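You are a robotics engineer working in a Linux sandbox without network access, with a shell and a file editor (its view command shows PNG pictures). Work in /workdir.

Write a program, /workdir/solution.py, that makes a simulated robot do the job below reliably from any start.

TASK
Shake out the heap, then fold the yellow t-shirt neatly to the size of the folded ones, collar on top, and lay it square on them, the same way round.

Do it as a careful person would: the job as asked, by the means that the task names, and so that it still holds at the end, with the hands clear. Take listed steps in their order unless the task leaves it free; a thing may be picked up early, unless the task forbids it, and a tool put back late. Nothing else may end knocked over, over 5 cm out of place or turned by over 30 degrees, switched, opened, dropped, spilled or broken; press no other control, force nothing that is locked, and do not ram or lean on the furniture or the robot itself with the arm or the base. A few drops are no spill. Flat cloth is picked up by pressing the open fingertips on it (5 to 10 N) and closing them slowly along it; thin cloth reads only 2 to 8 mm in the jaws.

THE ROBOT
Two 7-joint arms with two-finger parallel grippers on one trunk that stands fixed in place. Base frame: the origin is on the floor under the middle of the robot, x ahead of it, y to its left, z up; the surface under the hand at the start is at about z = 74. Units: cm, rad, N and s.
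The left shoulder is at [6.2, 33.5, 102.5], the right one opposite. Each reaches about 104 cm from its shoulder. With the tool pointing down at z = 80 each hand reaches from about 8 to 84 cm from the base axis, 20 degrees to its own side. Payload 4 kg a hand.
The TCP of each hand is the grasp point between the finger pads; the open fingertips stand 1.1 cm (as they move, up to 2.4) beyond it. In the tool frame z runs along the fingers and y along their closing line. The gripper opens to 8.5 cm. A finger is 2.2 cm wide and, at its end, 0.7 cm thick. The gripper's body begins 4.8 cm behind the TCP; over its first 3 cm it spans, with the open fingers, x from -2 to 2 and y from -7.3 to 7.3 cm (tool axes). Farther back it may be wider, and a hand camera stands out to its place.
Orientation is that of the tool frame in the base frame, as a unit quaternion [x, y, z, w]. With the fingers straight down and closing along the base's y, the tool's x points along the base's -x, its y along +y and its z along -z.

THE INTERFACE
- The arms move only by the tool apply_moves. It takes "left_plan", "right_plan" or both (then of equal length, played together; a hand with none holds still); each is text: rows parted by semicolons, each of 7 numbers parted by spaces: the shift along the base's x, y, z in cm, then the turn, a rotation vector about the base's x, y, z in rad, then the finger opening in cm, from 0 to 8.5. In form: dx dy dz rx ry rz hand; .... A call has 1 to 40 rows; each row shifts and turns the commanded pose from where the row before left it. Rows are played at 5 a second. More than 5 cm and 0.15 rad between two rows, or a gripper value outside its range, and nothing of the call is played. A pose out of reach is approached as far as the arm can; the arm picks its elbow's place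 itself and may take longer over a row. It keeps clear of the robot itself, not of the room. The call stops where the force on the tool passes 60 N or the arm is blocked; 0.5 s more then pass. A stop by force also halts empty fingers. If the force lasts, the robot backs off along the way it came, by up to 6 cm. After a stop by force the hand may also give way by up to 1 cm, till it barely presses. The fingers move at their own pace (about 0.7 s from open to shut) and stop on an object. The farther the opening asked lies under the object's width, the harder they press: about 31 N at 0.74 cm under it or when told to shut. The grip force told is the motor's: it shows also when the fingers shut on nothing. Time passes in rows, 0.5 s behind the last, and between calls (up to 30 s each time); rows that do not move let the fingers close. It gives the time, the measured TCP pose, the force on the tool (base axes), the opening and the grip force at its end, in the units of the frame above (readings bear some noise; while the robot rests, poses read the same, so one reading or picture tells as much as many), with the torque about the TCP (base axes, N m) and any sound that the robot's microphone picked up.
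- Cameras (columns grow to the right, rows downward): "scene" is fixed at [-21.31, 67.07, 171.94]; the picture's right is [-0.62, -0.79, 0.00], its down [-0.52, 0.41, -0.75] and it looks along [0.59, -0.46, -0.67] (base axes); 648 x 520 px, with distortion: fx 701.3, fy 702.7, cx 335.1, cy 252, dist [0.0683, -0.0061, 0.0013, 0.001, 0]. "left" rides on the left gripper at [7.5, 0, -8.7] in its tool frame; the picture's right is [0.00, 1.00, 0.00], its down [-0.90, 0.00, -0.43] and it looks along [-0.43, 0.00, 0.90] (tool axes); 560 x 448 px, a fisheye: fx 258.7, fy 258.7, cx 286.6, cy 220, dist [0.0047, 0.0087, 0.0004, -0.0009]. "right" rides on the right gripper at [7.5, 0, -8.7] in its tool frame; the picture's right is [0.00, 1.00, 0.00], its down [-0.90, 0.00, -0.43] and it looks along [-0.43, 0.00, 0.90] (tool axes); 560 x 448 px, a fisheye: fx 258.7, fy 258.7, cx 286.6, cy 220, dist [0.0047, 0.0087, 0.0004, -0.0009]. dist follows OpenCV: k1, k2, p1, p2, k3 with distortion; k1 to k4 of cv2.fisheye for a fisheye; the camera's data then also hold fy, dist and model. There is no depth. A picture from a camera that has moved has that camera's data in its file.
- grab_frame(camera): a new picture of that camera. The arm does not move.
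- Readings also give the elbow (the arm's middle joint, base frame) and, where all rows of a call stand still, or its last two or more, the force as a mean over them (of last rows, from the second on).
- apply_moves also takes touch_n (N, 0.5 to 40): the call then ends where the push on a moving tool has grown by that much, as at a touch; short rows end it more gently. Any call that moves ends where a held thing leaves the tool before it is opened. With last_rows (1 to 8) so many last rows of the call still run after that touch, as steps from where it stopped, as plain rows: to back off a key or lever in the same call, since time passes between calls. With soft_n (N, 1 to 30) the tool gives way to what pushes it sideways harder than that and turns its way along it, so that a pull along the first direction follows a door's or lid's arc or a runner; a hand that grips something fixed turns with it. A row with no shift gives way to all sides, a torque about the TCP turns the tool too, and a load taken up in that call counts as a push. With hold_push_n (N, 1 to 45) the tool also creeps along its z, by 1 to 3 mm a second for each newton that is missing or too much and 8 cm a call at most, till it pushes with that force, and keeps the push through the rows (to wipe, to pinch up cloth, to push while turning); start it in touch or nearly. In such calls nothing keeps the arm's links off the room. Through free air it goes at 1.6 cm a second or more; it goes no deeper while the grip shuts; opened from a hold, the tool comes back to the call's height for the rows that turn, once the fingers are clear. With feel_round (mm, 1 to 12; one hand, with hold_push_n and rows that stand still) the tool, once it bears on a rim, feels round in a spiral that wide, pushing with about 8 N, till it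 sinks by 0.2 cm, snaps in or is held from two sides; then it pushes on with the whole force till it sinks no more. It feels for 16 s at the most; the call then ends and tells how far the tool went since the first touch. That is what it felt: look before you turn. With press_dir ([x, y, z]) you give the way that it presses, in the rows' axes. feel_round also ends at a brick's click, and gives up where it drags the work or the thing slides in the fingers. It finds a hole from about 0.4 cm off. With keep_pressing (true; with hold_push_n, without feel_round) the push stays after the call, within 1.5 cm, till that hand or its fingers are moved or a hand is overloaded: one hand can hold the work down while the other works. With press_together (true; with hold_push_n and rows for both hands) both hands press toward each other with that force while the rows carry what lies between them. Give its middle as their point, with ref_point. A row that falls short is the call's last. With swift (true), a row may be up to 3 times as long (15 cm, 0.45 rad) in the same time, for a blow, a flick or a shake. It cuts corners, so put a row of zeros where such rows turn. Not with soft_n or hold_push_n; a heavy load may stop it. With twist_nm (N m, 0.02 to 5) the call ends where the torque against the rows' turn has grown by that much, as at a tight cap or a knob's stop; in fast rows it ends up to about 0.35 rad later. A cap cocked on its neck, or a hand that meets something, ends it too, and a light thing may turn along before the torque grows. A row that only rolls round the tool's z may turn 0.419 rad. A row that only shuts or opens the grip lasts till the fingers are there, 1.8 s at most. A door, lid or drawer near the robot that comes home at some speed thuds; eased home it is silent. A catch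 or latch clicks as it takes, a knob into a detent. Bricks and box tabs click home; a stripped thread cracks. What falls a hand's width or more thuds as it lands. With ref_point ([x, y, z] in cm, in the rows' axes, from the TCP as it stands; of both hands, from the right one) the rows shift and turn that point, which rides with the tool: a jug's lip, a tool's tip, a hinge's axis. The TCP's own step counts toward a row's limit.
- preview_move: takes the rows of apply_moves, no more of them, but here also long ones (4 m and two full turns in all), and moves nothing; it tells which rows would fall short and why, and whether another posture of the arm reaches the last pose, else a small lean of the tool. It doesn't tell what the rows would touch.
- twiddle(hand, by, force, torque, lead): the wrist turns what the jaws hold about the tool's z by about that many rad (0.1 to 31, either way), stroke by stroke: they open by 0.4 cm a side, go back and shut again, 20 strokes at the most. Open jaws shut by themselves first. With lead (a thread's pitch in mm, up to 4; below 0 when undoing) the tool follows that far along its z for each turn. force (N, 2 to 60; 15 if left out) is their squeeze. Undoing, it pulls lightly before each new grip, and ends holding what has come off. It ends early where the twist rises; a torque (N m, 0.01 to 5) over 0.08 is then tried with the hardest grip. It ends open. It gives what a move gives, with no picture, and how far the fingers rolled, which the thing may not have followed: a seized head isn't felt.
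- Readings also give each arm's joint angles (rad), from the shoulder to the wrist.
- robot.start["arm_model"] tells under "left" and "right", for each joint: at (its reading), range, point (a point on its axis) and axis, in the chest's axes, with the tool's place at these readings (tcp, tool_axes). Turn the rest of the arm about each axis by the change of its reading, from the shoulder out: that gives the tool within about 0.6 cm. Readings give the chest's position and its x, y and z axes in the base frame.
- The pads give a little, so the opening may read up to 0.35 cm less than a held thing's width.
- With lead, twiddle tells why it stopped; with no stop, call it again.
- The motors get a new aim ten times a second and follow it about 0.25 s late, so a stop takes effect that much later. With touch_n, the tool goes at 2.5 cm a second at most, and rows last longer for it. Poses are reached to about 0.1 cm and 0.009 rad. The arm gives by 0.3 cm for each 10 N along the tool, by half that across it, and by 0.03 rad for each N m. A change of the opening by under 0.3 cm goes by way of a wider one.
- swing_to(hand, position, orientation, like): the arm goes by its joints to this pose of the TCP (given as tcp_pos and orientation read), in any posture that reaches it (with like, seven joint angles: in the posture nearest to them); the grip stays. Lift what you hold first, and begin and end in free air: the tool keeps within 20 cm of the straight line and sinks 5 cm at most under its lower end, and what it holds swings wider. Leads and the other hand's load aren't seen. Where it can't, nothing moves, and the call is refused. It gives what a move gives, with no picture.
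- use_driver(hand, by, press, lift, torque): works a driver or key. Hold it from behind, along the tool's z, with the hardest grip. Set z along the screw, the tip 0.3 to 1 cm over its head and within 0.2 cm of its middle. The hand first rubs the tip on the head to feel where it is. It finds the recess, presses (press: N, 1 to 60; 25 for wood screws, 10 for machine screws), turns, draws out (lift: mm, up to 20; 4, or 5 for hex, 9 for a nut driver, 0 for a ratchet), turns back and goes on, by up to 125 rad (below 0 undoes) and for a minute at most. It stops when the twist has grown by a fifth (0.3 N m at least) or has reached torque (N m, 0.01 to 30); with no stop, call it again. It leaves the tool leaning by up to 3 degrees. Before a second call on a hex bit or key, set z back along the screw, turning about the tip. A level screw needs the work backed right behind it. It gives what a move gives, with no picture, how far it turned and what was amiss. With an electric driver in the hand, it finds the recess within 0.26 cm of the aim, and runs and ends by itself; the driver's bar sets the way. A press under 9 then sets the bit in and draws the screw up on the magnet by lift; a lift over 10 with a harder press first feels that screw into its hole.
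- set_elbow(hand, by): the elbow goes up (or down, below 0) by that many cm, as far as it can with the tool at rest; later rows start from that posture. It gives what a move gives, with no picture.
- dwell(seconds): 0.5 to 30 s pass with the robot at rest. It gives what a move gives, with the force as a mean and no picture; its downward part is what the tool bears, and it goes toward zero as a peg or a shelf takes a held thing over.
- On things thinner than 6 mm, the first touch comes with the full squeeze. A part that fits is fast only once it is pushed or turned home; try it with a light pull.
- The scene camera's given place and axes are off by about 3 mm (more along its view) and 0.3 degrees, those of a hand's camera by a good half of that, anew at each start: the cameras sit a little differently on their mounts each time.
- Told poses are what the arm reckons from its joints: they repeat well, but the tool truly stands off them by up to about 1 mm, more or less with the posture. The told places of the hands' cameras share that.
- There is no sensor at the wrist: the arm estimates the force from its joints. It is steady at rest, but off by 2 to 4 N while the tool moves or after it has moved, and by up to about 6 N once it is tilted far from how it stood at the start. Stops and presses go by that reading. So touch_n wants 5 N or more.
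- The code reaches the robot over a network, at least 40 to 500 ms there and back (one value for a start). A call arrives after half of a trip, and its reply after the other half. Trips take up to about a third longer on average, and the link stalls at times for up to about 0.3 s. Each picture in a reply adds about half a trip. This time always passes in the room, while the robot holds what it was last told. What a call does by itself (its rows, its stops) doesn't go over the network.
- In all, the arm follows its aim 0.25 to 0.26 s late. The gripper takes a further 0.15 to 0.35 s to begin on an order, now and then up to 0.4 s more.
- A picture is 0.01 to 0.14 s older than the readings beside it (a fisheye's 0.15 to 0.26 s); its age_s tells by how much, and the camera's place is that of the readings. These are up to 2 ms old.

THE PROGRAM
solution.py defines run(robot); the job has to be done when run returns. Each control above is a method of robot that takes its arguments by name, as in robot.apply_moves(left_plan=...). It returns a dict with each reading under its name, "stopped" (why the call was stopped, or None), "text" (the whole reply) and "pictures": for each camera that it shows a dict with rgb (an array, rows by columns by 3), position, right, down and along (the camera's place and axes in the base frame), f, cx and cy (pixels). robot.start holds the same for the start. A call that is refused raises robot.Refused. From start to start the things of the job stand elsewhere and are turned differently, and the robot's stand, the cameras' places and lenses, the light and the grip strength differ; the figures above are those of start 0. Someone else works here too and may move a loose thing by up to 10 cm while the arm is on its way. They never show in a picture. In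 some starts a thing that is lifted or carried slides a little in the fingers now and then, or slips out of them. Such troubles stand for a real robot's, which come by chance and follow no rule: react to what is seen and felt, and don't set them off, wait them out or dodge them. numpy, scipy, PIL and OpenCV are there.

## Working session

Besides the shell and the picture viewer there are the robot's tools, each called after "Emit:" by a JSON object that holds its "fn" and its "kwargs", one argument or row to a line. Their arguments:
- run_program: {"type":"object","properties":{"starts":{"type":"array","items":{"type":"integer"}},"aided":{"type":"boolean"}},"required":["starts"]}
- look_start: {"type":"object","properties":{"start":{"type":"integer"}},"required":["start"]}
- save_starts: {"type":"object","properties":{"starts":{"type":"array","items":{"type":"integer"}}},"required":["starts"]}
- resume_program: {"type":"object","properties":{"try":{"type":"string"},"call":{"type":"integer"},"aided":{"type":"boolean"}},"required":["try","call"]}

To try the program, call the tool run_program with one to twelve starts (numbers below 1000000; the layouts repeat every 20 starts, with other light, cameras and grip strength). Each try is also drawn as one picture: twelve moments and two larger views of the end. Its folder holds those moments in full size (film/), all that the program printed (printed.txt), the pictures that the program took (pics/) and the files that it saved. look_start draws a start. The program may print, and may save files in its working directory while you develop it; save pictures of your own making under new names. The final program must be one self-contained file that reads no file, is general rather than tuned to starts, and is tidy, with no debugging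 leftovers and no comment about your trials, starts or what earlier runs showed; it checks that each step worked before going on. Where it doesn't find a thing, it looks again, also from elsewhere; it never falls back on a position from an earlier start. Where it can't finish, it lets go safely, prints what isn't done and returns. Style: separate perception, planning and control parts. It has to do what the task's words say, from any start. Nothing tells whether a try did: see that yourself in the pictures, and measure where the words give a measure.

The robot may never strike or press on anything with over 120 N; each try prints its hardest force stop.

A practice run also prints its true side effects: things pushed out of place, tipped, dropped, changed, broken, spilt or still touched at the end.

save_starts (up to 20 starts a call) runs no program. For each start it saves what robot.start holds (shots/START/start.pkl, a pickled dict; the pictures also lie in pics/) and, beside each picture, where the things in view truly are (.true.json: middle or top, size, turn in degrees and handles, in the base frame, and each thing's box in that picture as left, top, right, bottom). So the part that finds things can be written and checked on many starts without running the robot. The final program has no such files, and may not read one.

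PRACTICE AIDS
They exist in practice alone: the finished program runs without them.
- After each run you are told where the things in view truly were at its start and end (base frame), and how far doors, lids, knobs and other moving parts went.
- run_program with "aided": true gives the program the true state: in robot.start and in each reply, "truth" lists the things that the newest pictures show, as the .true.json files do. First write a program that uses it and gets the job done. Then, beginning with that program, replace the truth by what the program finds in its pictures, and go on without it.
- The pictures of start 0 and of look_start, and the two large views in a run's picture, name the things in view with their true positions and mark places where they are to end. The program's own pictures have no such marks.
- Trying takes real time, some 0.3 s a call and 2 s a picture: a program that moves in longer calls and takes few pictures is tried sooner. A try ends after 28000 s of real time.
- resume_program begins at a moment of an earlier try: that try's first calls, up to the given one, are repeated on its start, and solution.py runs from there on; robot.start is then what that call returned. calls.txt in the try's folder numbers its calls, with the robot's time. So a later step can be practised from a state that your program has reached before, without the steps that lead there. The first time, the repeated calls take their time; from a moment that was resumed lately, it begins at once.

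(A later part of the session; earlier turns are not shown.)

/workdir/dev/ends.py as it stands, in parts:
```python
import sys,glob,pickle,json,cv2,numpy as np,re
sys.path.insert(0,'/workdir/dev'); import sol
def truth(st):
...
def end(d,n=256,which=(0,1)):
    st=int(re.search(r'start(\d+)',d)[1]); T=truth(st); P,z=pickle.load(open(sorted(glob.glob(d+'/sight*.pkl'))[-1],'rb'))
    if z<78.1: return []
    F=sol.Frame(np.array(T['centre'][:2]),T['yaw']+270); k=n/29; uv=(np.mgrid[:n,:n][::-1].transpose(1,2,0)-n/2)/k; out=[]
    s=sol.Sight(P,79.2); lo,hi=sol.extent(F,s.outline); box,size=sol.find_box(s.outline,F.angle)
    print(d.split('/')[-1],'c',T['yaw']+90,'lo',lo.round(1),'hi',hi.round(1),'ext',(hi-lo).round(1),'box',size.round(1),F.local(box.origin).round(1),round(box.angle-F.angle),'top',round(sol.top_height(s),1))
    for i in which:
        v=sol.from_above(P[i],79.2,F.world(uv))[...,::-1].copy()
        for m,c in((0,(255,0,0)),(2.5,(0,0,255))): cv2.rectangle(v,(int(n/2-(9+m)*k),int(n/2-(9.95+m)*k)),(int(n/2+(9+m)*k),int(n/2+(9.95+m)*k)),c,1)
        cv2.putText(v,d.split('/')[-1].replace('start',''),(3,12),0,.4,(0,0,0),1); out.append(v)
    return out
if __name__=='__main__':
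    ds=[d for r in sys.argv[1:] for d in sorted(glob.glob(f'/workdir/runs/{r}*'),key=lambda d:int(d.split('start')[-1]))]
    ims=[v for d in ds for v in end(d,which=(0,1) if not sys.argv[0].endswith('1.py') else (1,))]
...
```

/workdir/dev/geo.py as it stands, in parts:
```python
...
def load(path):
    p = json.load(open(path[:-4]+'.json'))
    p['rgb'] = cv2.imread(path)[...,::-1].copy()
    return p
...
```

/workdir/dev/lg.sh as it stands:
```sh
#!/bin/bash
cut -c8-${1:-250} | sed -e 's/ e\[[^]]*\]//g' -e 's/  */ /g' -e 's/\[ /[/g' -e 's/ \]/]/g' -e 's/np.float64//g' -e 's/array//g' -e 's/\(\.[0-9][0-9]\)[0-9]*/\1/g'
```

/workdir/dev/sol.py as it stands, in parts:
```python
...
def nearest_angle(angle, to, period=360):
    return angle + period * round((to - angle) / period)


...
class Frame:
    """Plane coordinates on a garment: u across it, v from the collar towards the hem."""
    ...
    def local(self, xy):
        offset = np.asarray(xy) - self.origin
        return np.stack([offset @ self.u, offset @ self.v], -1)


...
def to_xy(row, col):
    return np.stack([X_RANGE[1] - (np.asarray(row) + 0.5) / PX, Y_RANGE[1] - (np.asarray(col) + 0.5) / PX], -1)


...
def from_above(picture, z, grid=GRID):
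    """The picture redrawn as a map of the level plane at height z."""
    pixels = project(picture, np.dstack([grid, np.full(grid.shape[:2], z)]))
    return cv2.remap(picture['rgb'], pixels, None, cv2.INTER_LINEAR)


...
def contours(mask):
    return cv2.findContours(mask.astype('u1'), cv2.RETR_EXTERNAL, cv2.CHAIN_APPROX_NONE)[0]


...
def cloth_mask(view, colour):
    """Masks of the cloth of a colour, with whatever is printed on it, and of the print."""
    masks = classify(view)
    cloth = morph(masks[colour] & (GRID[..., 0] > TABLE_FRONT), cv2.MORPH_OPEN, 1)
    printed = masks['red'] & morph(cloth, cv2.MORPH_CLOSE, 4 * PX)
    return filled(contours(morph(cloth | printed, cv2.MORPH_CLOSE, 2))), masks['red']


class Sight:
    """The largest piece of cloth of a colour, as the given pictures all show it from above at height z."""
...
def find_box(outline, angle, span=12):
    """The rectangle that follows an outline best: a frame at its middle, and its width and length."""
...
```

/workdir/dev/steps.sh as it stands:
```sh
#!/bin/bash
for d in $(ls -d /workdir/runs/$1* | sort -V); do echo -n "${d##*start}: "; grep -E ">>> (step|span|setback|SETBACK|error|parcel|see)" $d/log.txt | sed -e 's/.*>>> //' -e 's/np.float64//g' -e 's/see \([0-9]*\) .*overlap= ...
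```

```bash
cd /workdir; bash dev/steps.sh 030; python3 dev/ends.py 030
```

```text
300: [266 0.23 610T] ONE [496 0.44 411T] TWO 43 [688 0.58 265F] TWO 42 [835 0.66 181F] HEM [1157 0.94 0T] FLIP [1004 0.86 17F] HEM [1109 0.96 0F] [16.6, 38.4]j0.3 [17.4, 19.5]j0.2 error 1.19 
301: [231 0.20 646F] ONE [332 0.29 566F] TWO 34 [538 0.49 355F] TWO 38 [848 0.70 161T] TWO 42 [829 0.64 211F] HEM [1129 0.96 0F] [16.4, 38.4]j0.4 [16.8, 19.2]j0.2 error 1.68 
303: [268 0.23 611T] ONE [560 0.50 356T] TWO 45 [679 0.58 267F] TWO 42 [832 0.64 211F] HEM [1115 0.96 0T] FLIP [1006 0.85 28F] HEM [1135 0.96 0F] [15.9, 37.8]j0.7 [16.3, 19.3]j0.2 error 1.88 
309: [242 0.21 629F] ONE [390 0.34 498F] TWO 41 [910 0.68 192F] HEM [1127 0.96 0F] SETBACK the cloth is not in the fingers [645 0.56 299F] TWO 39 [719 0.63 244F] TWO 38 [824 0.73 139F] TWO 41 [573 0.52 333F] ONE [472 0.41 446F] TWO 45 [723 0.61 244F] TWO 41 [832 0.65 203F] HEM [1163 0.94 0T] FLIP [1063 0.89 13F] HEM [1086 0.94 1F] [17.5, 38. ]j0.7 [18.5, 19.2]j0.4 error 2.30 
310: [269 0.24 607T] ONE [505 0.45 396T] TWO 44 [707 0.60 249F] TWO 44 [858 0.66 197F] HEM [1138 0.94 0T] FLIP [1039 0.88 10F] HEM [1101 0.95 0F] [16.8, 38.7]j0.6 [17.6, 20.2]j0.5 SETBACK a fold came out untidy [336 0.30 540F] ONE [400 0.35 486T] TWO 35 [678 0.60 231T] TWO 47 [767 0.63 219T] TWO 43 [828 0.64 199F] HEM [1119 0.95 0F] [16.7, 38.2]j0.3 [17. , 19.8]j0.2 error 2.18 
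313: [239 0.21 645F] ONE [313 0.28 558F] ONE [392 0.35 501F] TWO 36 [905 0.78 96F] TWO 27 [1072 0.89 0F] HEM [1101 0.94 0F] [16.6, 38.6]j0.6 [17. , 18.6]j0.5 error 3.16 SETBACK the shirt does not lie square on the pile [367 0.32 515T] ONE [377 0.33 513T] TWO 28 [559 0.50 333T] TWO 26 [1029 0.86 24T] TWO 40 [849 0.66 187F] HEM [1138 0.96 0F] [15.8, 38.5]j0.4 [16.2, 19.4]j0.3 error 1.09 
314: [273 0.24 605T] ONE [557 0.50 346T] TWO 43 [711 0.60 242F] TWO 44 [878 0.67 175F] HEM [1160 0.94 0T] FLIP setback the cloth is not in the fingers [1141 0.94 0T] FLIP [1045 0.87 18F] HEM [1137 0.95 0F] SETBACK the cloth is not in the fingers [919 0.80 87F] TWO 25 [1024 0.88 15F] HEM [1195 0.92 0F] [17.3, 38.9]j0.3 [17.5, 20. ]j0.1 error 1.53 
315: [231 0.20 643F] ONE [315 0.28 576F] TWO 35 [978 0.76 83F] TWO 40 [773 0.66 173T] TWO 41 [808 0.63 219F] HEM [1126 0.96 0F] [16.2, 38.2]j0.8 [16.5, 19.1]j0.6 error 1.78 
316: [237 0.21 637F] ONE [449 0.40 447F] TWO 42 [949 0.74 118F] HEM [1089 0.96 0F] [15.9, 38.6]j0.8 [16.7, 19.8]j0.4 error 1.28 
317: [269 0.24 608T] ONE [586 0.52 322T] TWO 42 [711 0.60 240F] TWO 43 [873 0.67 178F] HEM [1145 0.95 0T] FLIP [1030 0.87 21F] HEM [1016 0.90 11F] HEM [1004 0.89 10F] TWO 27 [1052 0.91 13F] HEM [1128 0.95 0F] [16.3, 38.5]j0.4 [16.5, 19.6]j0.2 error 1.81 
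318: [237 0.21 644F] ONE [367 0.32 512F] TWO 25 [550 0.49 338F] TWO 38 [824 0.64 207F] HEM [1106 0.97 0T] FLIP [1017 0.87 26F] HEM [1088 0.95 0F] [17. , 38.2]j0.4 [17.3, 19.7]j0.2 error 1.75 
319: [271 0.24 605T] ONE [652 0.58 295T] TWO 45 [894 0.69 160T] TWO 44 [840 0.67 161F] HEM [1139 0.95 0F] [16.5, 38.6]j0.8 [16.9, 20. ]j0.1 error 1.84 
030_start300 c -20.0 lo [-9.9 -9.8] hi [ 9.  10.2] ext [18.9 20. ] box [17.6 18.6] [-0.3  0.4] 4 top 80.5
030_start301 c -25.0 lo [ -8.7 -11.7] hi [10.1  9.5] ext [18.8 21.2] box [17.3 19.7] [ 0.4 -0.7] -4 top 80.9
030_start303 c 21.0 lo [ -8.6 -10.4] hi [ 8.8 10.8] ext [17.4 21.2] box [16.5 19.1] [0.3 0.6] 4 top 81.8
030_start309 c -12.0 lo [ -9.9 -11.2] hi [10.4  9.9] ext [20.3 21.1] box [18.2 19.7] [-0.1 -0.3] -3 top 80.5
030_start310 c 37.0 lo [-9.2 -9.8] hi [ 9.  11.9] ext [18.2 21.7] box [17.  18.7] [0.4 1.3] 8 top 81.6
030_start313 c -16.0 lo [-8.3 -9.5] hi [ 8.6 11.2] ext [16.8 20.7] box [15.7 19.2] [-0.1  1.2] -2 top 81.1
030_start314 c 23.0 lo [-10.3 -10.8] hi [9.2 9.9] ext [19.5 20.7] box [17.9 19.3] [-0.5 -0.1] 3 top 80.6
030_start315 c -30.0 lo [ -7.9 -11.4] hi [10.9  9.1] ext [18.9 20.5] box [16.7 18.4] [ 1.1 -1.2] -1 top 81.1
030_start316 c -17.0 lo [-8.8 -9.2] hi [10.3 10.9] ext [19.1 20. ] box [17.7 16.5] [ 0.6 -0.2] -3 top 80.4
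030_start317 c 27.0 lo [-10.1 -11.2] hi [ 9.2 10.5] ext [19.3 21.7] box [17.2 19.4] [0.1 0.2] 8 top 80.9
030_start318 c 19.0 lo [-9.6 -9.5] hi [ 8.7 11.6] ext [18.2 21. ] box [16.7 18.8] [-0.3  1.2] 8 top 80.8
030_start319 c 15.0 lo [ -9.8 -10.5] hi [10.  10.2] ext [19.9 20.7] box [17.9 19.3] [0. 0.] 5 top 80.7
```

View /tmp/a.png

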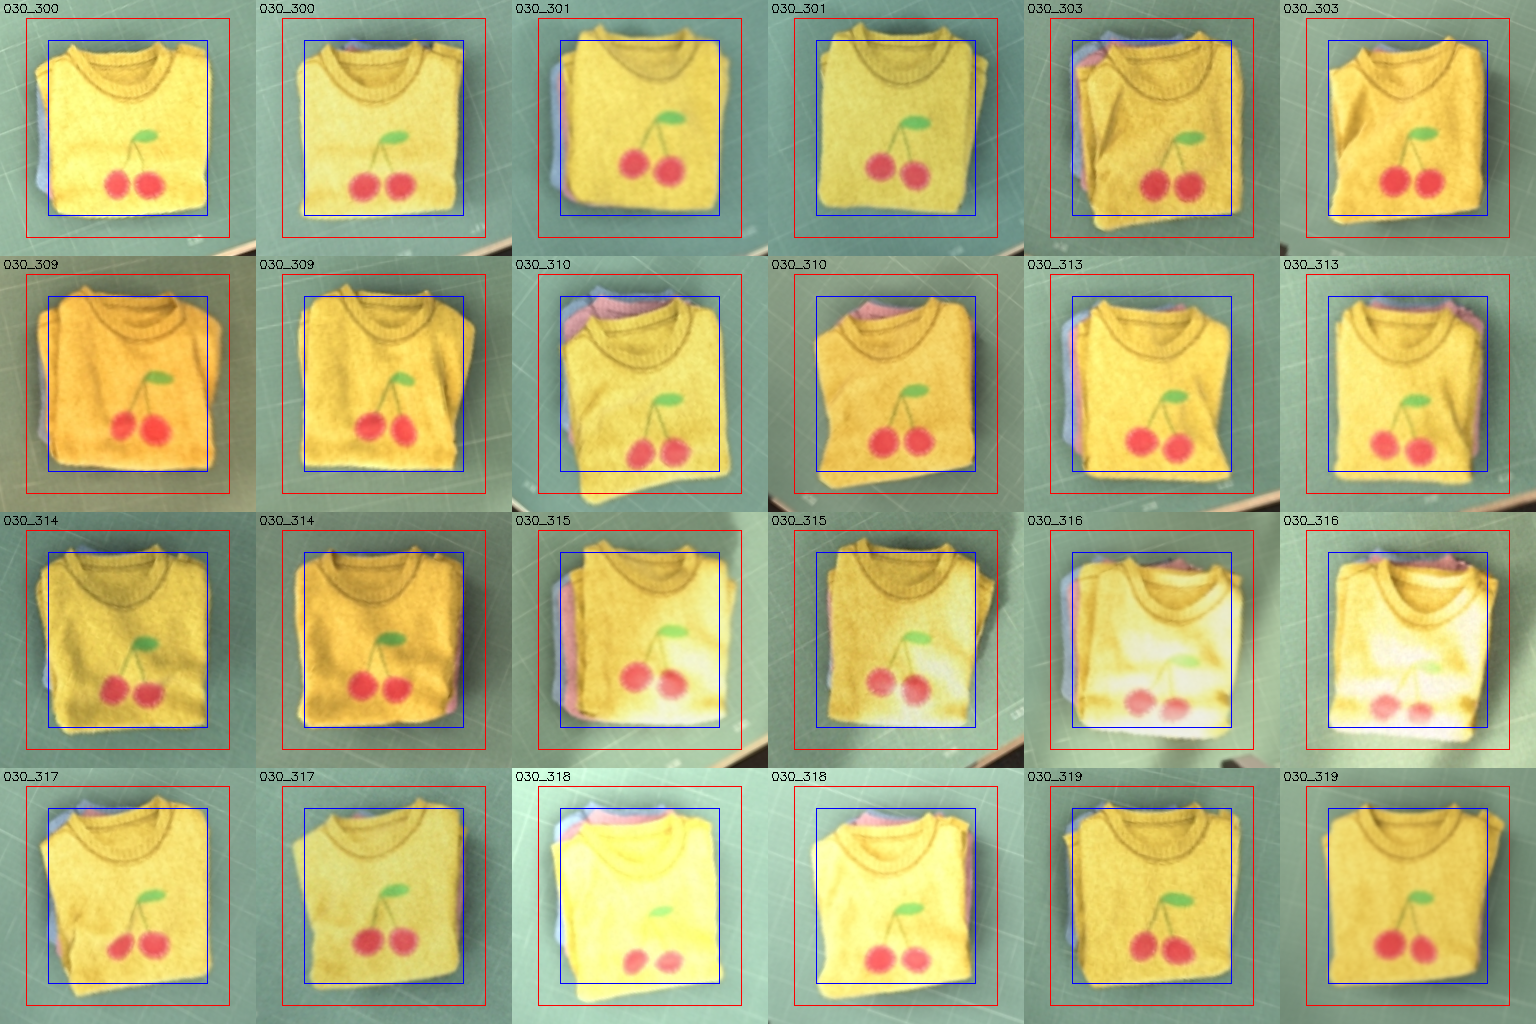

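```bash
cd /workdir; cat > dev/xfer.py <<'EOF'
import sys,glob,pickle,re,numpy as np
sys.path.insert(0,'/workdir/dev'); from sol import *
import ends
np.set_printoptions(precision=1,suppress=True)
def hands(line):
    o={}
    for m in re.finditer(r'([lr]):\[([^\]]*)\] y(-?\d+) ln\[([^\]]*)\] F\[([^\]]*)\] o([\d.]+)',line):
        o[m[1]]=dict(p=np.array(m[2].split(),float),yaw=float(m[3]),ln=np.array(m[4].split(),float),o=float(m[6]))
    return o
for d in [d for r in sys.argv[1:] for d in sorted(glob.glob(f'/workdir/runs/{r}*'))]:
    L=open(d+'/log.txt').read().split('\n'); ie=[i for i,l in enumerate(L) if '>>> error' in l]
    if not ie: continue
    L=L[:ie[-1]]; fs=sorted(glob.glob(d+'/sight*.pkl'))
    par=[l for l in L if '>>> parcel' in l][-1]; n=[float(x) for x in re.findall(r'-?\d+\.\d*',par.replace('float64',''))]; B=Frame(np.array(n[:2]),n[2]); size=n[3:5]
    pl=[l for l in L if '>>> pile' in l][-1]; n=[float(x) for x in re.findall(r'-?\d+\.\d*',pl.replace('float64',''))]; P=Frame(np.array(n[:2]),n[2])
    g={}
    for l in L:
        if re.search(r'pinch/(take_bundle|stack)',l): g.update(hands(l))
    e=hands([l for l in L if re.search(r't=[\d.]+ stack ',l)][-1])
    s=Sight(pickle.load(open(fs[-1],'rb'))[0],79.3); box,sz=find_box(s.outline,P.angle)
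    ed=P.local(s.outline); fe=[ed[abs(ed[:,0]-u)<1.5,1].max() for u in (-5.5,5.5)]; ce=[ed[abs(ed[:,0]-u)<1.5,1].min() for u in (-5,5)]
    print(d[-8:].split('t')[-1],'turn',round(nearest_angle(P.angle-B.angle-180,90)),'L',size[1].__round__(1),'grip',*[B.local(g[h]['p'][:2])-[0,size[1]] for h in 'lr'],'o',*[f"{g[h]['o']:.2f}>{e[h]['o']:.2f}" for h in 'lr'],'end',*[P.local(e[h]['p'][:2]) for h in 'lr'],'ln',*[round(e[h]['ln']@P.v) for h in 'lr'],'edge',np.array(fe),'col',np.array(ce),'ang',round(box.angle-P.angle))
EOF
python3 dev/xfer.py 016 030; for s in 309 314; do grep -B3 -i "setback the cloth" runs/030_start$s/log.txt | bash dev/lg.sh 330 | sed 's/ q[-0-9.,]*//g' | cut -c1-260; done
```

```text
11 turn 109 L 19.1 grip [ 7.3 -1.9] [-6.5 -2.3] o 0.60>0.57 0.60>0.52 end [-6.9  6.9] [6.9 7.3] ln 16 -4 edge [9.9 9.3] col [-10.1 -10.6] ang 2
12 turn 79 L 19.6 grip [ 6.6 -2.1] [-6.5 -2.2] o 0.72>0.68 0.64>0.64 end [-6.5  7.1] [6.6 7.2] ln 0 0 edge [9.8 9.3] col [-10.4  -9.9] ang 4
2 turn 120 L 19.0 grip [ 7.6 -1.7] [-6.5 -2.4] o 0.35>0.29 0.64>0.61 end [-7.   6.8] [7.1 7.5] ln 27 -4 edge [9.3 9.8] col [-10.5 -10.1] ang -6
4 turn 97 L 19.3 grip [ 6.9 -2. ] [-6.4 -2.3] o 0.53>0.40 0.53>0.43 end [-6.5  7.1] [6.7 7.5] ln 10 -4 edge [9.  9.8] col [-11.8 -11.7] ang -3
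5 turn 66 L 19.4 grip [ 6.7 -2. ] [-6.5 -2.5] o 0.82>0.68 0.61>0.54 end [-6.8  6.9] [6.5 7.5] ln -1 4 edge [9.7 9.8] col [-9.9 -9.4] ang 0
6 turn 68 L 20.3 grip [ 6.8 -1.9] [-6.4 -2.7] o 0.65>0.60 0.65>0.60 end [-6.6  6.7] [6.6 7.4] ln -3 10 edge [9.7 9.9] col [-9.8 -9. ] ang 0
7 turn 110 L 19.0 grip [ 7.3 -1.8] [-6.4 -2.5] o 0.72>0.47 0.72>0.68 end [-6.8  6.7] [6.9 7.6] ln 22 -5 edge [ 9.3 10.1] col [-10.3 -10.2] ang -1
300 turn 73 L 19.5 grip [ 6.7 -2.4] [-6.5 -2. ] o 0.91>0.72 0.65>0.61 end [-6.4  5.9] [6.8 5.4] ln -3 5 edge [9.7 9. ] col [ -9.9 -10.2] ang 3
301 turn 64 L 19.2 grip [ 6.7 -1.9] [-6.4 -2.1] o 0.52>0.43 0.52>0.49 end [-6.4  5.6] [6.6 5.6] ln -1 4 edge [9.  9.4] col [-11.6 -11.4] ang -3
303 turn 112 L 19.3 grip [ 7.4 -2.1] [-6.4 -2.2] o 0.68>0.64 0.64>0.56 end [-6.9  5.4] [6.9 5.5] ln 16 -4 edge [10.8  9.8] col [ -9.1 -10.5] ang 5
309 turn 74 L 19.2 grip [ 6.7 -1.8] [-6.4 -2.4] o 0.55>0.48 0.55>0.53 end [-6.7  5.5] [6.4 6.1] ln 1 -1 edge [9.5 9.9] col [-11.  -10.4] ang -2
310 turn 127 L 19.8 grip [ 7.5 -1.9] [-6.2 -2. ] o 0.77>0.60 0.67>0.60 end [-6.7  5.7] [6.8 5.7] ln 34 -4 edge [12.  10.2] col [-7.6 -9.7] ang 8
313 turn 74 L 19.4 grip [ 6.8 -2.1] [-6.5 -2.5] o 0.68>0.59 0.59>0.52 end [-6.6  5.6] [6.7 6. ] ln -2 7 edge [10.5 10.9] col [-9.9 -8.9] ang -3
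314 turn 111 L 20.0 grip [ 7.3 -2.2] [-6.2 -1.9] o 0.68>0.60 0.68>0.56 end [-6.9  5.9] [6.7 5.6] ln 18 -4 edge [10.   9.2] col [-10.  -10.6] ang 5
315 turn 59 L 19.1 grip [ 6.6 -2.1] [-6.2 -2.6] o 0.68>0.60 0.52>0.48 end [-6.4  5.4] [6.6 5.8] ln -3 10 edge [9. 9.] col [-11.5 -10.9] ang 0
316 turn 74 L 19.8 grip [ 6.8 -2.1] [-6.3 -2.6] o 0.67>0.58 0.67>0.64 end [-6.5  5.6] [6.8 6. ] ln 1 -1 edge [ 9.7 10.8] col [-8.9 -8.1] ang -4
317 turn 117 L 19.6 grip [ 7.5 -1.9] [-6.4 -2.2] o 0.57>0.44 0.52>0.39 end [-6.9  5.7] [6.9 5.9] ln 12 -3 edge [10.6  9.4] col [ -9.1 -11.1] ang 8
318 turn 113 L 19.7 grip [ 7.4 -2.3] [-6.4 -2.2] o 0.70>0.63 0.67>0.59 end [-6.6  5.7] [6.9 5.8] ln 5 -1 edge [11.6 10. ] col [-8.2 -9.4] ang 8
319 turn 108 L 20.0 grip [ 7.2 -1.9] [-6.5 -2.1] o 0.58>0.50 0.58>0.43 end [-6.8  5.7] [6.8 5.8] ln 9 -3 edge [10.2  9.3] col [-10.4 -10.5] ang 5
 #57 t=106.9 pinch/fold_over/fold l:[29.9 26.6 74.6] y-270 ln[0 21] F[-1 0 8] o0.21 g9 r:[33.7 0.4 74.3] y-90 ln[1 16] F[2 2 6] o0.21 g44 
 #58 t=109.6 tighten/pinch/fold_over/fold l:[29.8 26.6 74.7] y-270 ln[0 21] F[0 -1 1] o0.16 g44 
 #59 t=112.2 fold_over l:[45.5 26.5 75.1] y-270 ln[0 0] F[0 0 1] o0.12 g44 r:[42.4 0. 74.7] y-90 ln[0 0] F[3 0 2] o0.21 g44 
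 >>> SETBACK the cloth is not in the fingers
 #63 t=121.3 pinch/turn_over l:[58.4 32.5 74.3] y-210 ln[0 0] F[-1 0 5] o3.04 g0 r:[61.8 2.5 74.1] y-90 ln[0 0] F[-1 -2 0] o3.0 g0 
 #64 t=122.7 pinch/turn_over l:[58.4 32.5 74.2] y-210 ln[0 0] F[0 0 8] o3.04 g0 r:[61.9 2.5 74.1] y-89 ln[0 0] F[-2 -3 7] o3.08 g1 
 #65 t=124.0 pinch/turn_over l:[58.1 31.9 74.3] y-210 ln[0 0] F[1 2 5] o0.2 g22 r:[61.1 2.6 74.1] y-90 ln[0 0] F[0 -1 7] o0.12 g22 
 >>> setback the cloth is not in the fingers

 #99 t=185.7 pinch/fold_over/fold l:[65.5 23.3 74.4] y-271 ln[0 -2] F[0 0 7] o3.0 g1 r:[60.8 -1. 74.1] y-91 ln[0 2] F[0 -3 7] o3.04 g1 
 #100 t=187.1 pinch/fold_over/fold l:[64.8 23.2 74.4] y-271 ln[0 -2] F[2 -2 6] o0.24 g22 r:[60.1 -0.8 74.2] y-91 ln[0 2] F[3 -2 8] o0.16 g21 
 #101 t=190.0 fold_over l:[46.9 23.8 74.9] y-271 ln[1 -2] F[0 -1 1] o0.24 g22 r:[49.4 -0.8 74.5] y-92 ln[-1 2] F[2 -2 1] o0.08 g22 
 >>> SETBACK the cloth is not in the fingers
```

```bash
cd /workdir; ls runs/030_start303/film | tail -4; python3 - <<'EOF'
import cv2,glob,numpy as np
ims=[]
for s in (300,301,303,309,310,313,314,315,316,317,318,319):
    f=sorted(glob.glob(f'runs/030_start{s}/film/*'))
    f=[x for x in f if 'scene' in x or True][11]
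    im=cv2.imread(f); h=cv2.cvtColor(im,cv2.COLOR_BGR2HSV)
    m=((h[...,0]>14)&(h[...,0]<34)&(h[...,1]>120)&(h[...,2]>150)).astype('u1'); n,l,st,c=cv2.connectedComponentsWithStats(m); i=1+st[1:,4].argmax(); x,y=c[i].astype(int)
    cr=np.pad(im,((100,100),(100,100),(0,0)))[y+30:y+180,x+20:x+180]; cr=cv2.resize(cr,(384,360),interpolation=cv2.INTER_CUBIC); cv2.putText(cr,str(s),(3,14),0,.5,(0,0,255),1); ims.append(cr)
print(f,im.shape)
cv2.imwrite('/tmp/a.png',np.vstack([np.hstack(ims[i:i+4]) for i in (0,4,8)]))
EOF
```

```text
08_149s.png
09_179s.png
10_212s.png
11_250s.pngTraceback (most recent call last):
  File "<stdin>", line 7, in <module>
ValueError: attempt to get argmax of an empty sequence
```

View /tmp/a.png

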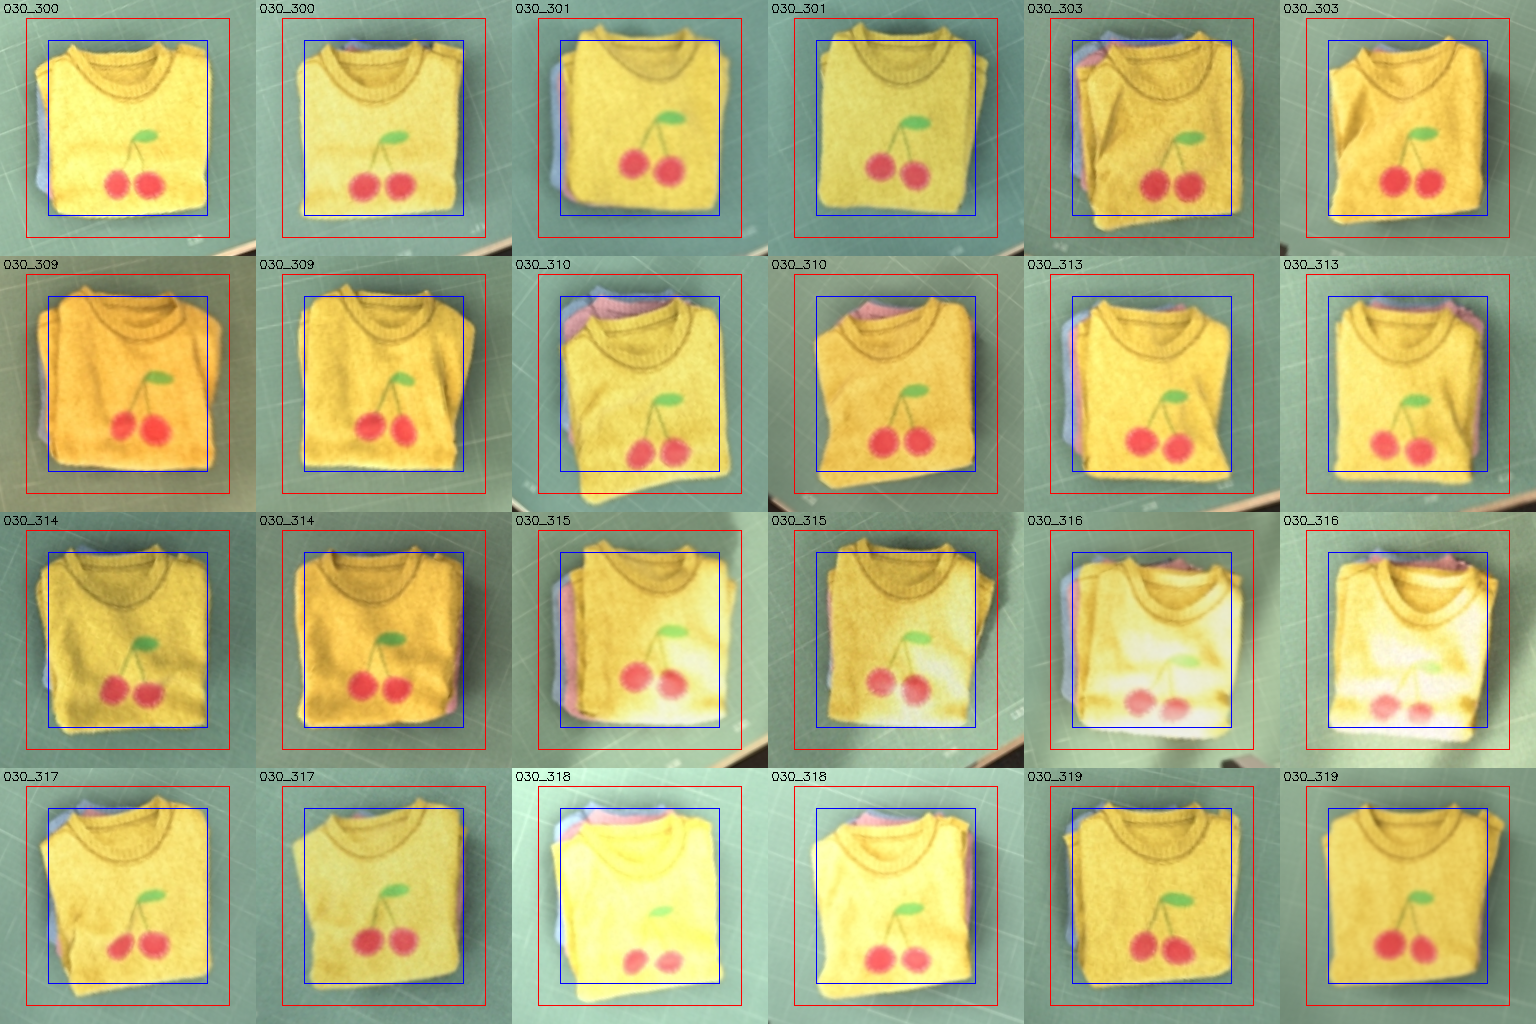

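```bash
cd /workdir; cat > dev/side.py <<'EOF'
import cv2,glob,numpy as np,sys
ims=[]
for d in [d for r in sys.argv[1:] for d in sorted(glob.glob(f'/workdir/runs/{r}*'))]:
    im=cv2.imread(sorted(glob.glob(d+'/film/*'))[-1]); H,W=im.shape[:2]
    b,g,r=np.moveaxis(im.astype(int),-1,0); mat=cv2.morphologyEx(((g>r+8)&(g>b-5)).astype('u1'),cv2.MORPH_CLOSE,np.ones((3,3)))
    hull=np.zeros((H,W),'u1'); cv2.fillPoly(hull,[cv2.convexHull(max(cv2.findContours(mat,0,1)[0],key=cv2.contourArea))],1); hull=cv2.erode(hull,np.ones((15,15)))
    m=((np.minimum(r,g)-b>45)&(r>=g-5)&(hull>0)).astype('u1'); n,l,st,c=cv2.connectedComponentsWithStats(m); x,y=c[1+st[1:,4].argmax()].astype(int)
    cr=np.pad(im,((100,100),(100,100),(0,0)))[y+45:y+165,x+30:x+170]; cr=cv2.resize(cr,(350,300),interpolation=cv2.INTER_CUBIC); cv2.putText(cr,d.split('/')[-1].replace('start',''),(3,14),0,.5,(0,0,255),1); ims.append(cr)
while len(ims)%4: ims.append(ims[0]*0)
cv2.imwrite('/tmp/b.png',np.vstack([np.hstack(ims[i:i+4]) for i in range(0,len(ims),4)]))
EOF
python3 dev/side.py 030
```

```text
Traceback (most recent call last):
  File "/workdir/dev/side.py", line 7, in <module>
    m=((np.minimum(r,g)-b>45)&(r>=g-5)&(hull>0)).astype('u1'); n,l,st,c=cv2.connectedComponentsWithStats(m); x,y=c[1+st[1:,4].argmax()].astype(int)
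                                                                                                                     ~~~~~~~~~~~~~~~^^
ValueError: attempt to get argmax of an empty sequence
```

View /tmp/b.png

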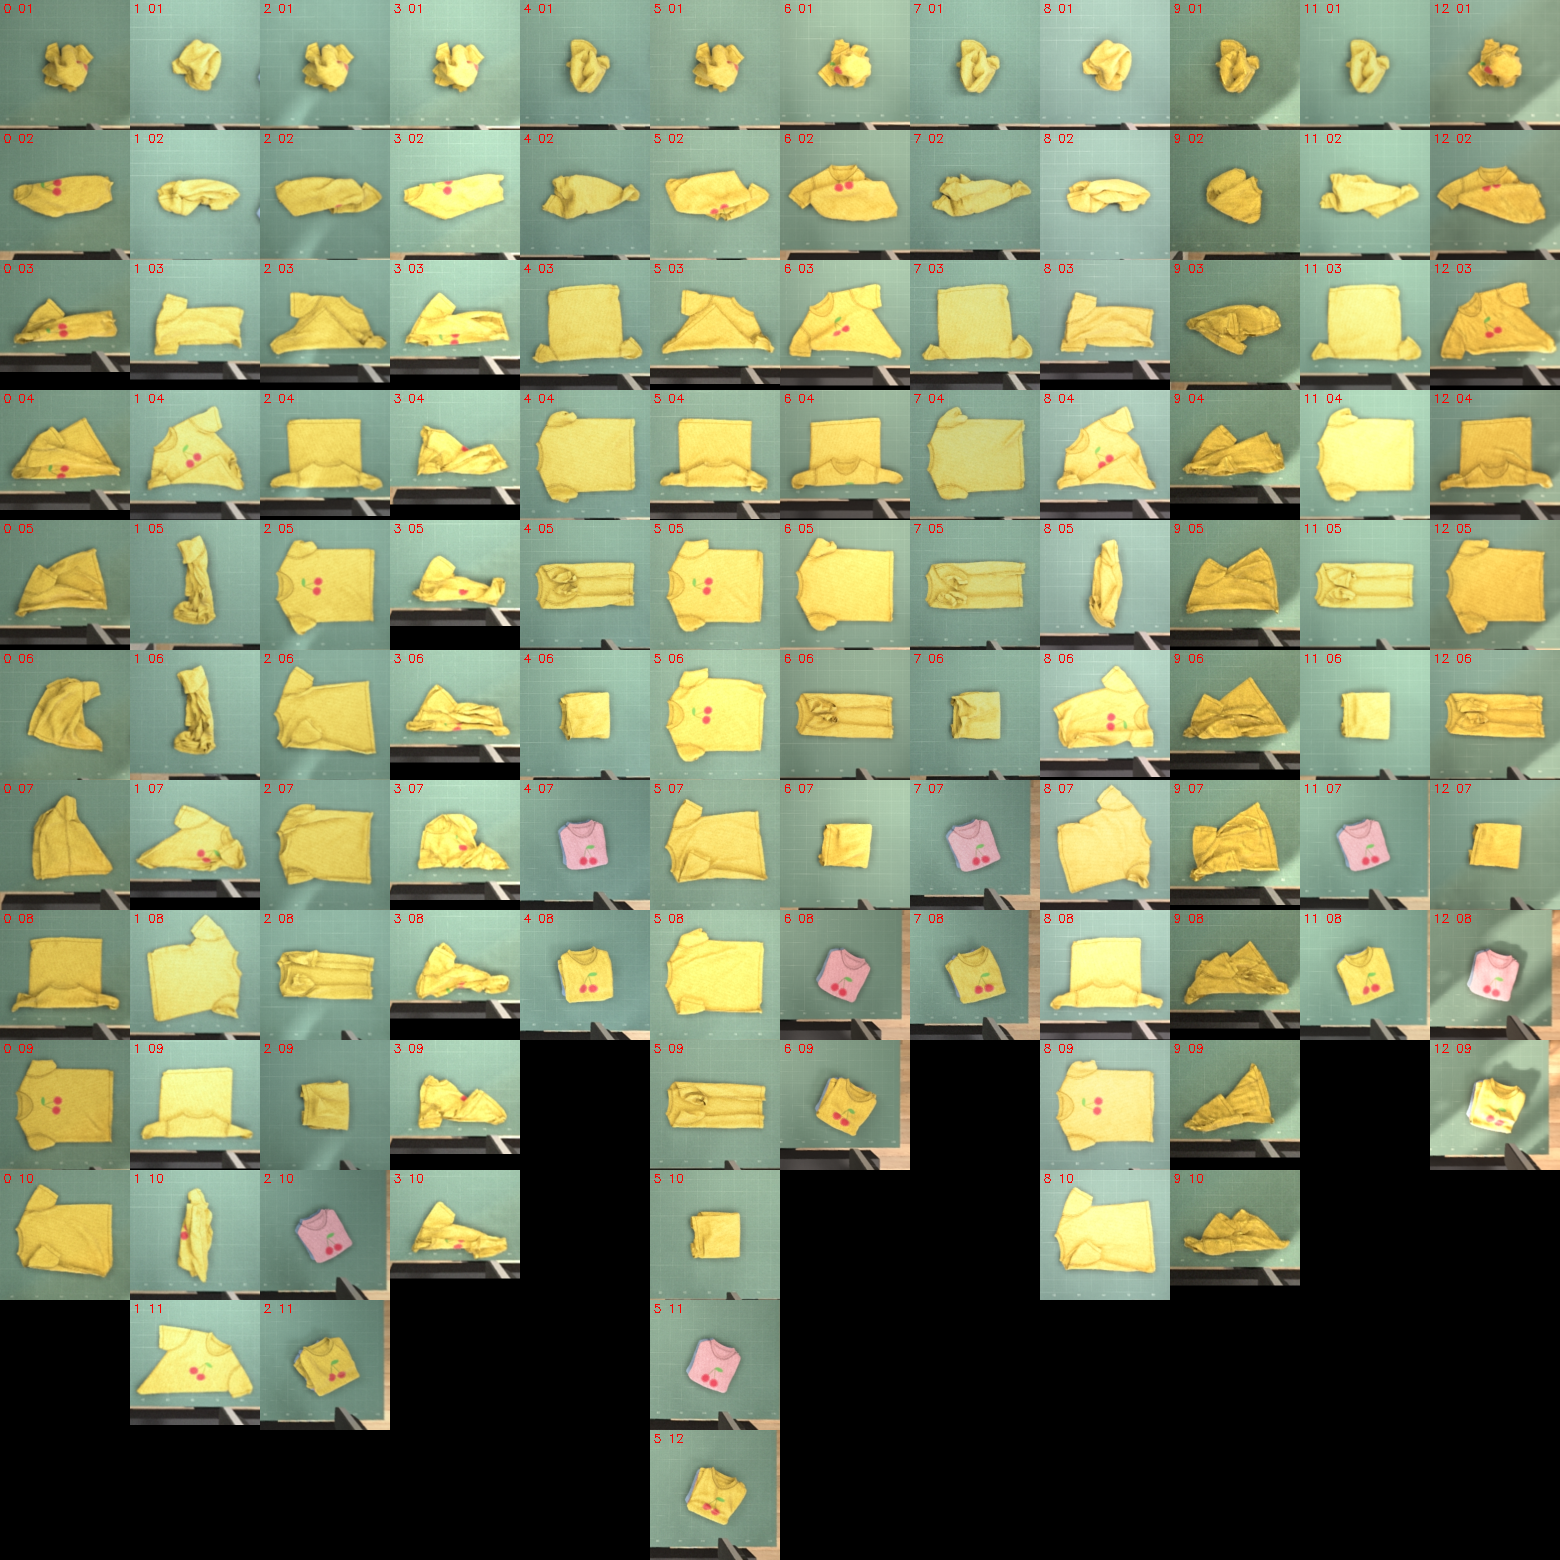

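```bash
cd /workdir; python3 - <<'EOF'
s=open('dev/side.py').read()
s=s.replace("x,y=c[1+st[1:,4].argmax()].astype(int)","x,y=c[1+st[1:,4].argmax()].astype(int) if n>1 else (print(d,'none',im.shape) or (200,150))")
open('dev/side.py','w').write(s)
EOF
rm /tmp/b.png; python3 dev/side.py 030; ls -la /tmp/b.png
```

```text
/workdir/runs/030_start300 none (400, 640, 3)
/workdir/runs/030_start303 none (400, 640, 3)
/workdir/runs/030_start313 none (400, 640, 3)
/workdir/runs/030_start317 none (400, 640, 3)
/workdir/runs/030_start319 none (400, 640, 3)
-rw-r--r-- 1 agent agent 1078094 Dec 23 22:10 /tmp/b.png
```

View /tmp/b.png

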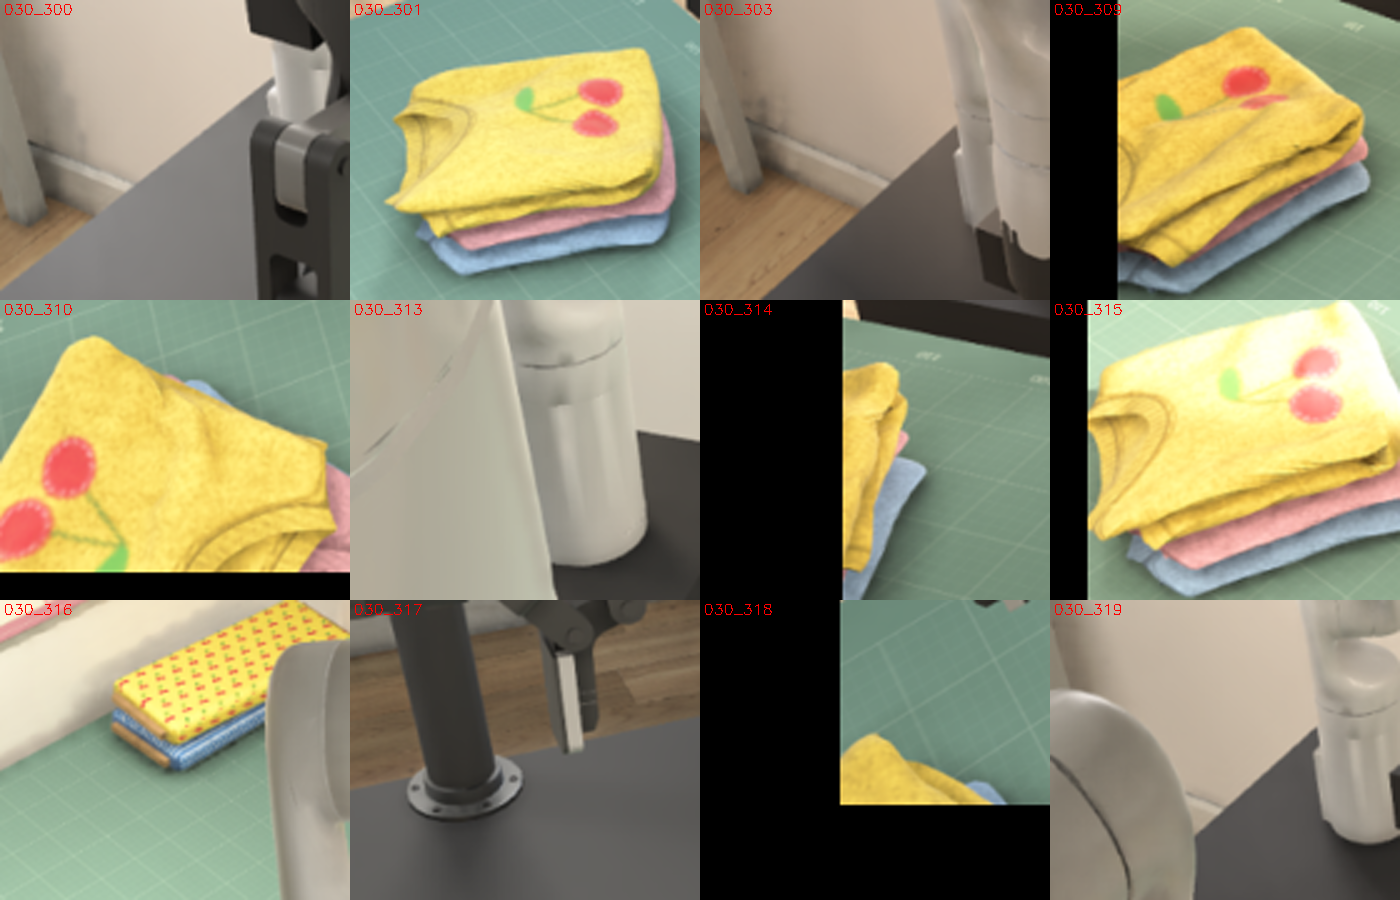

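View /workdir/runs/030_start316/film.png

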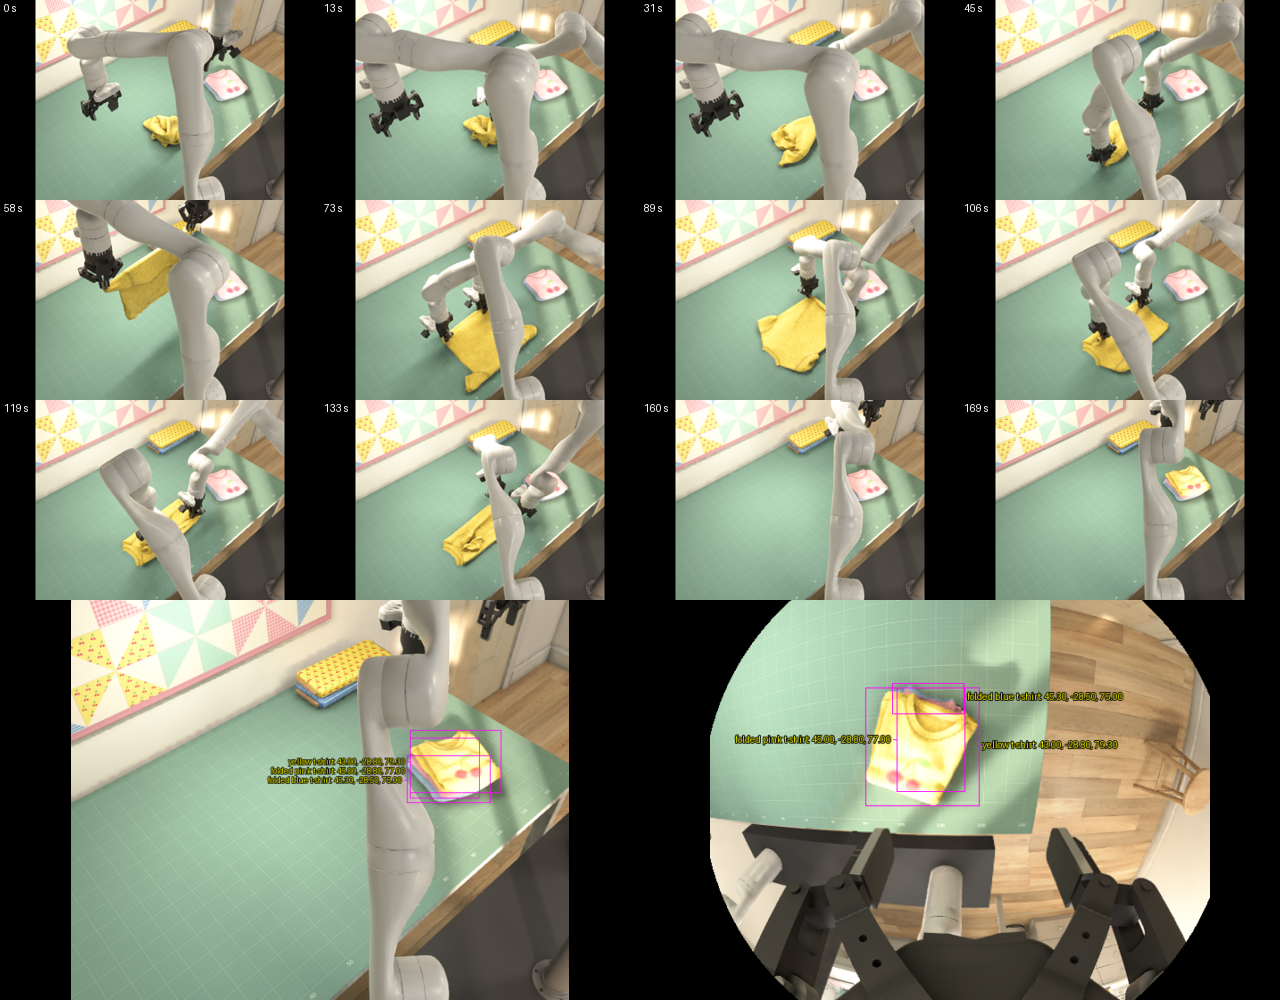

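```bash
cd /workdir; python3 - <<'EOF'
import sys,glob,pickle; sys.path.insert(0,'/workdir/dev')
from sol import *
# second-largest yellow piece in every sight of batch 030
worst=[]
for f in sorted(glob.glob('/workdir/runs/030_start*/sight*.pkl')):
    P,z=pickle.load(open(f,'rb'))
    if z>74.5: continue
    m=np.all([cloth_mask(from_above(p,z),'yellow')[0] for p in P],0)
    cs=sorted(contours(m),key=cv2.contourArea,reverse=True)
    if len(cs)>1:
        c=cs[1]; worst.append((round(cv2.contourArea(c)/25),f[14:],to_xy(c[:,0,1].mean(),c[:,0,0].mean()).round()))
for w in sorted(worst,key=lambda w:-w[0])[:8]: print(w)
EOF
```

```text
(239, '030_start309/sight04.pkl', array([ 44., -57.]))
(229, '030_start300/sight03.pkl', array([ 44., -57.]))
(226, '030_start309/sight09.pkl', array([ 44., -57.]))
(225, '030_start300/sight01.pkl', array([ 44., -57.]))
(225, '030_start300/sight05.pkl', array([ 44., -57.]))
(225, '030_start309/sight12.pkl', array([ 44., -57.]))
(224, '030_start309/sight11.pkl', array([ 44., -57.]))
(223, '030_start309/sight14.pkl', array([ 43., -57.]))
```

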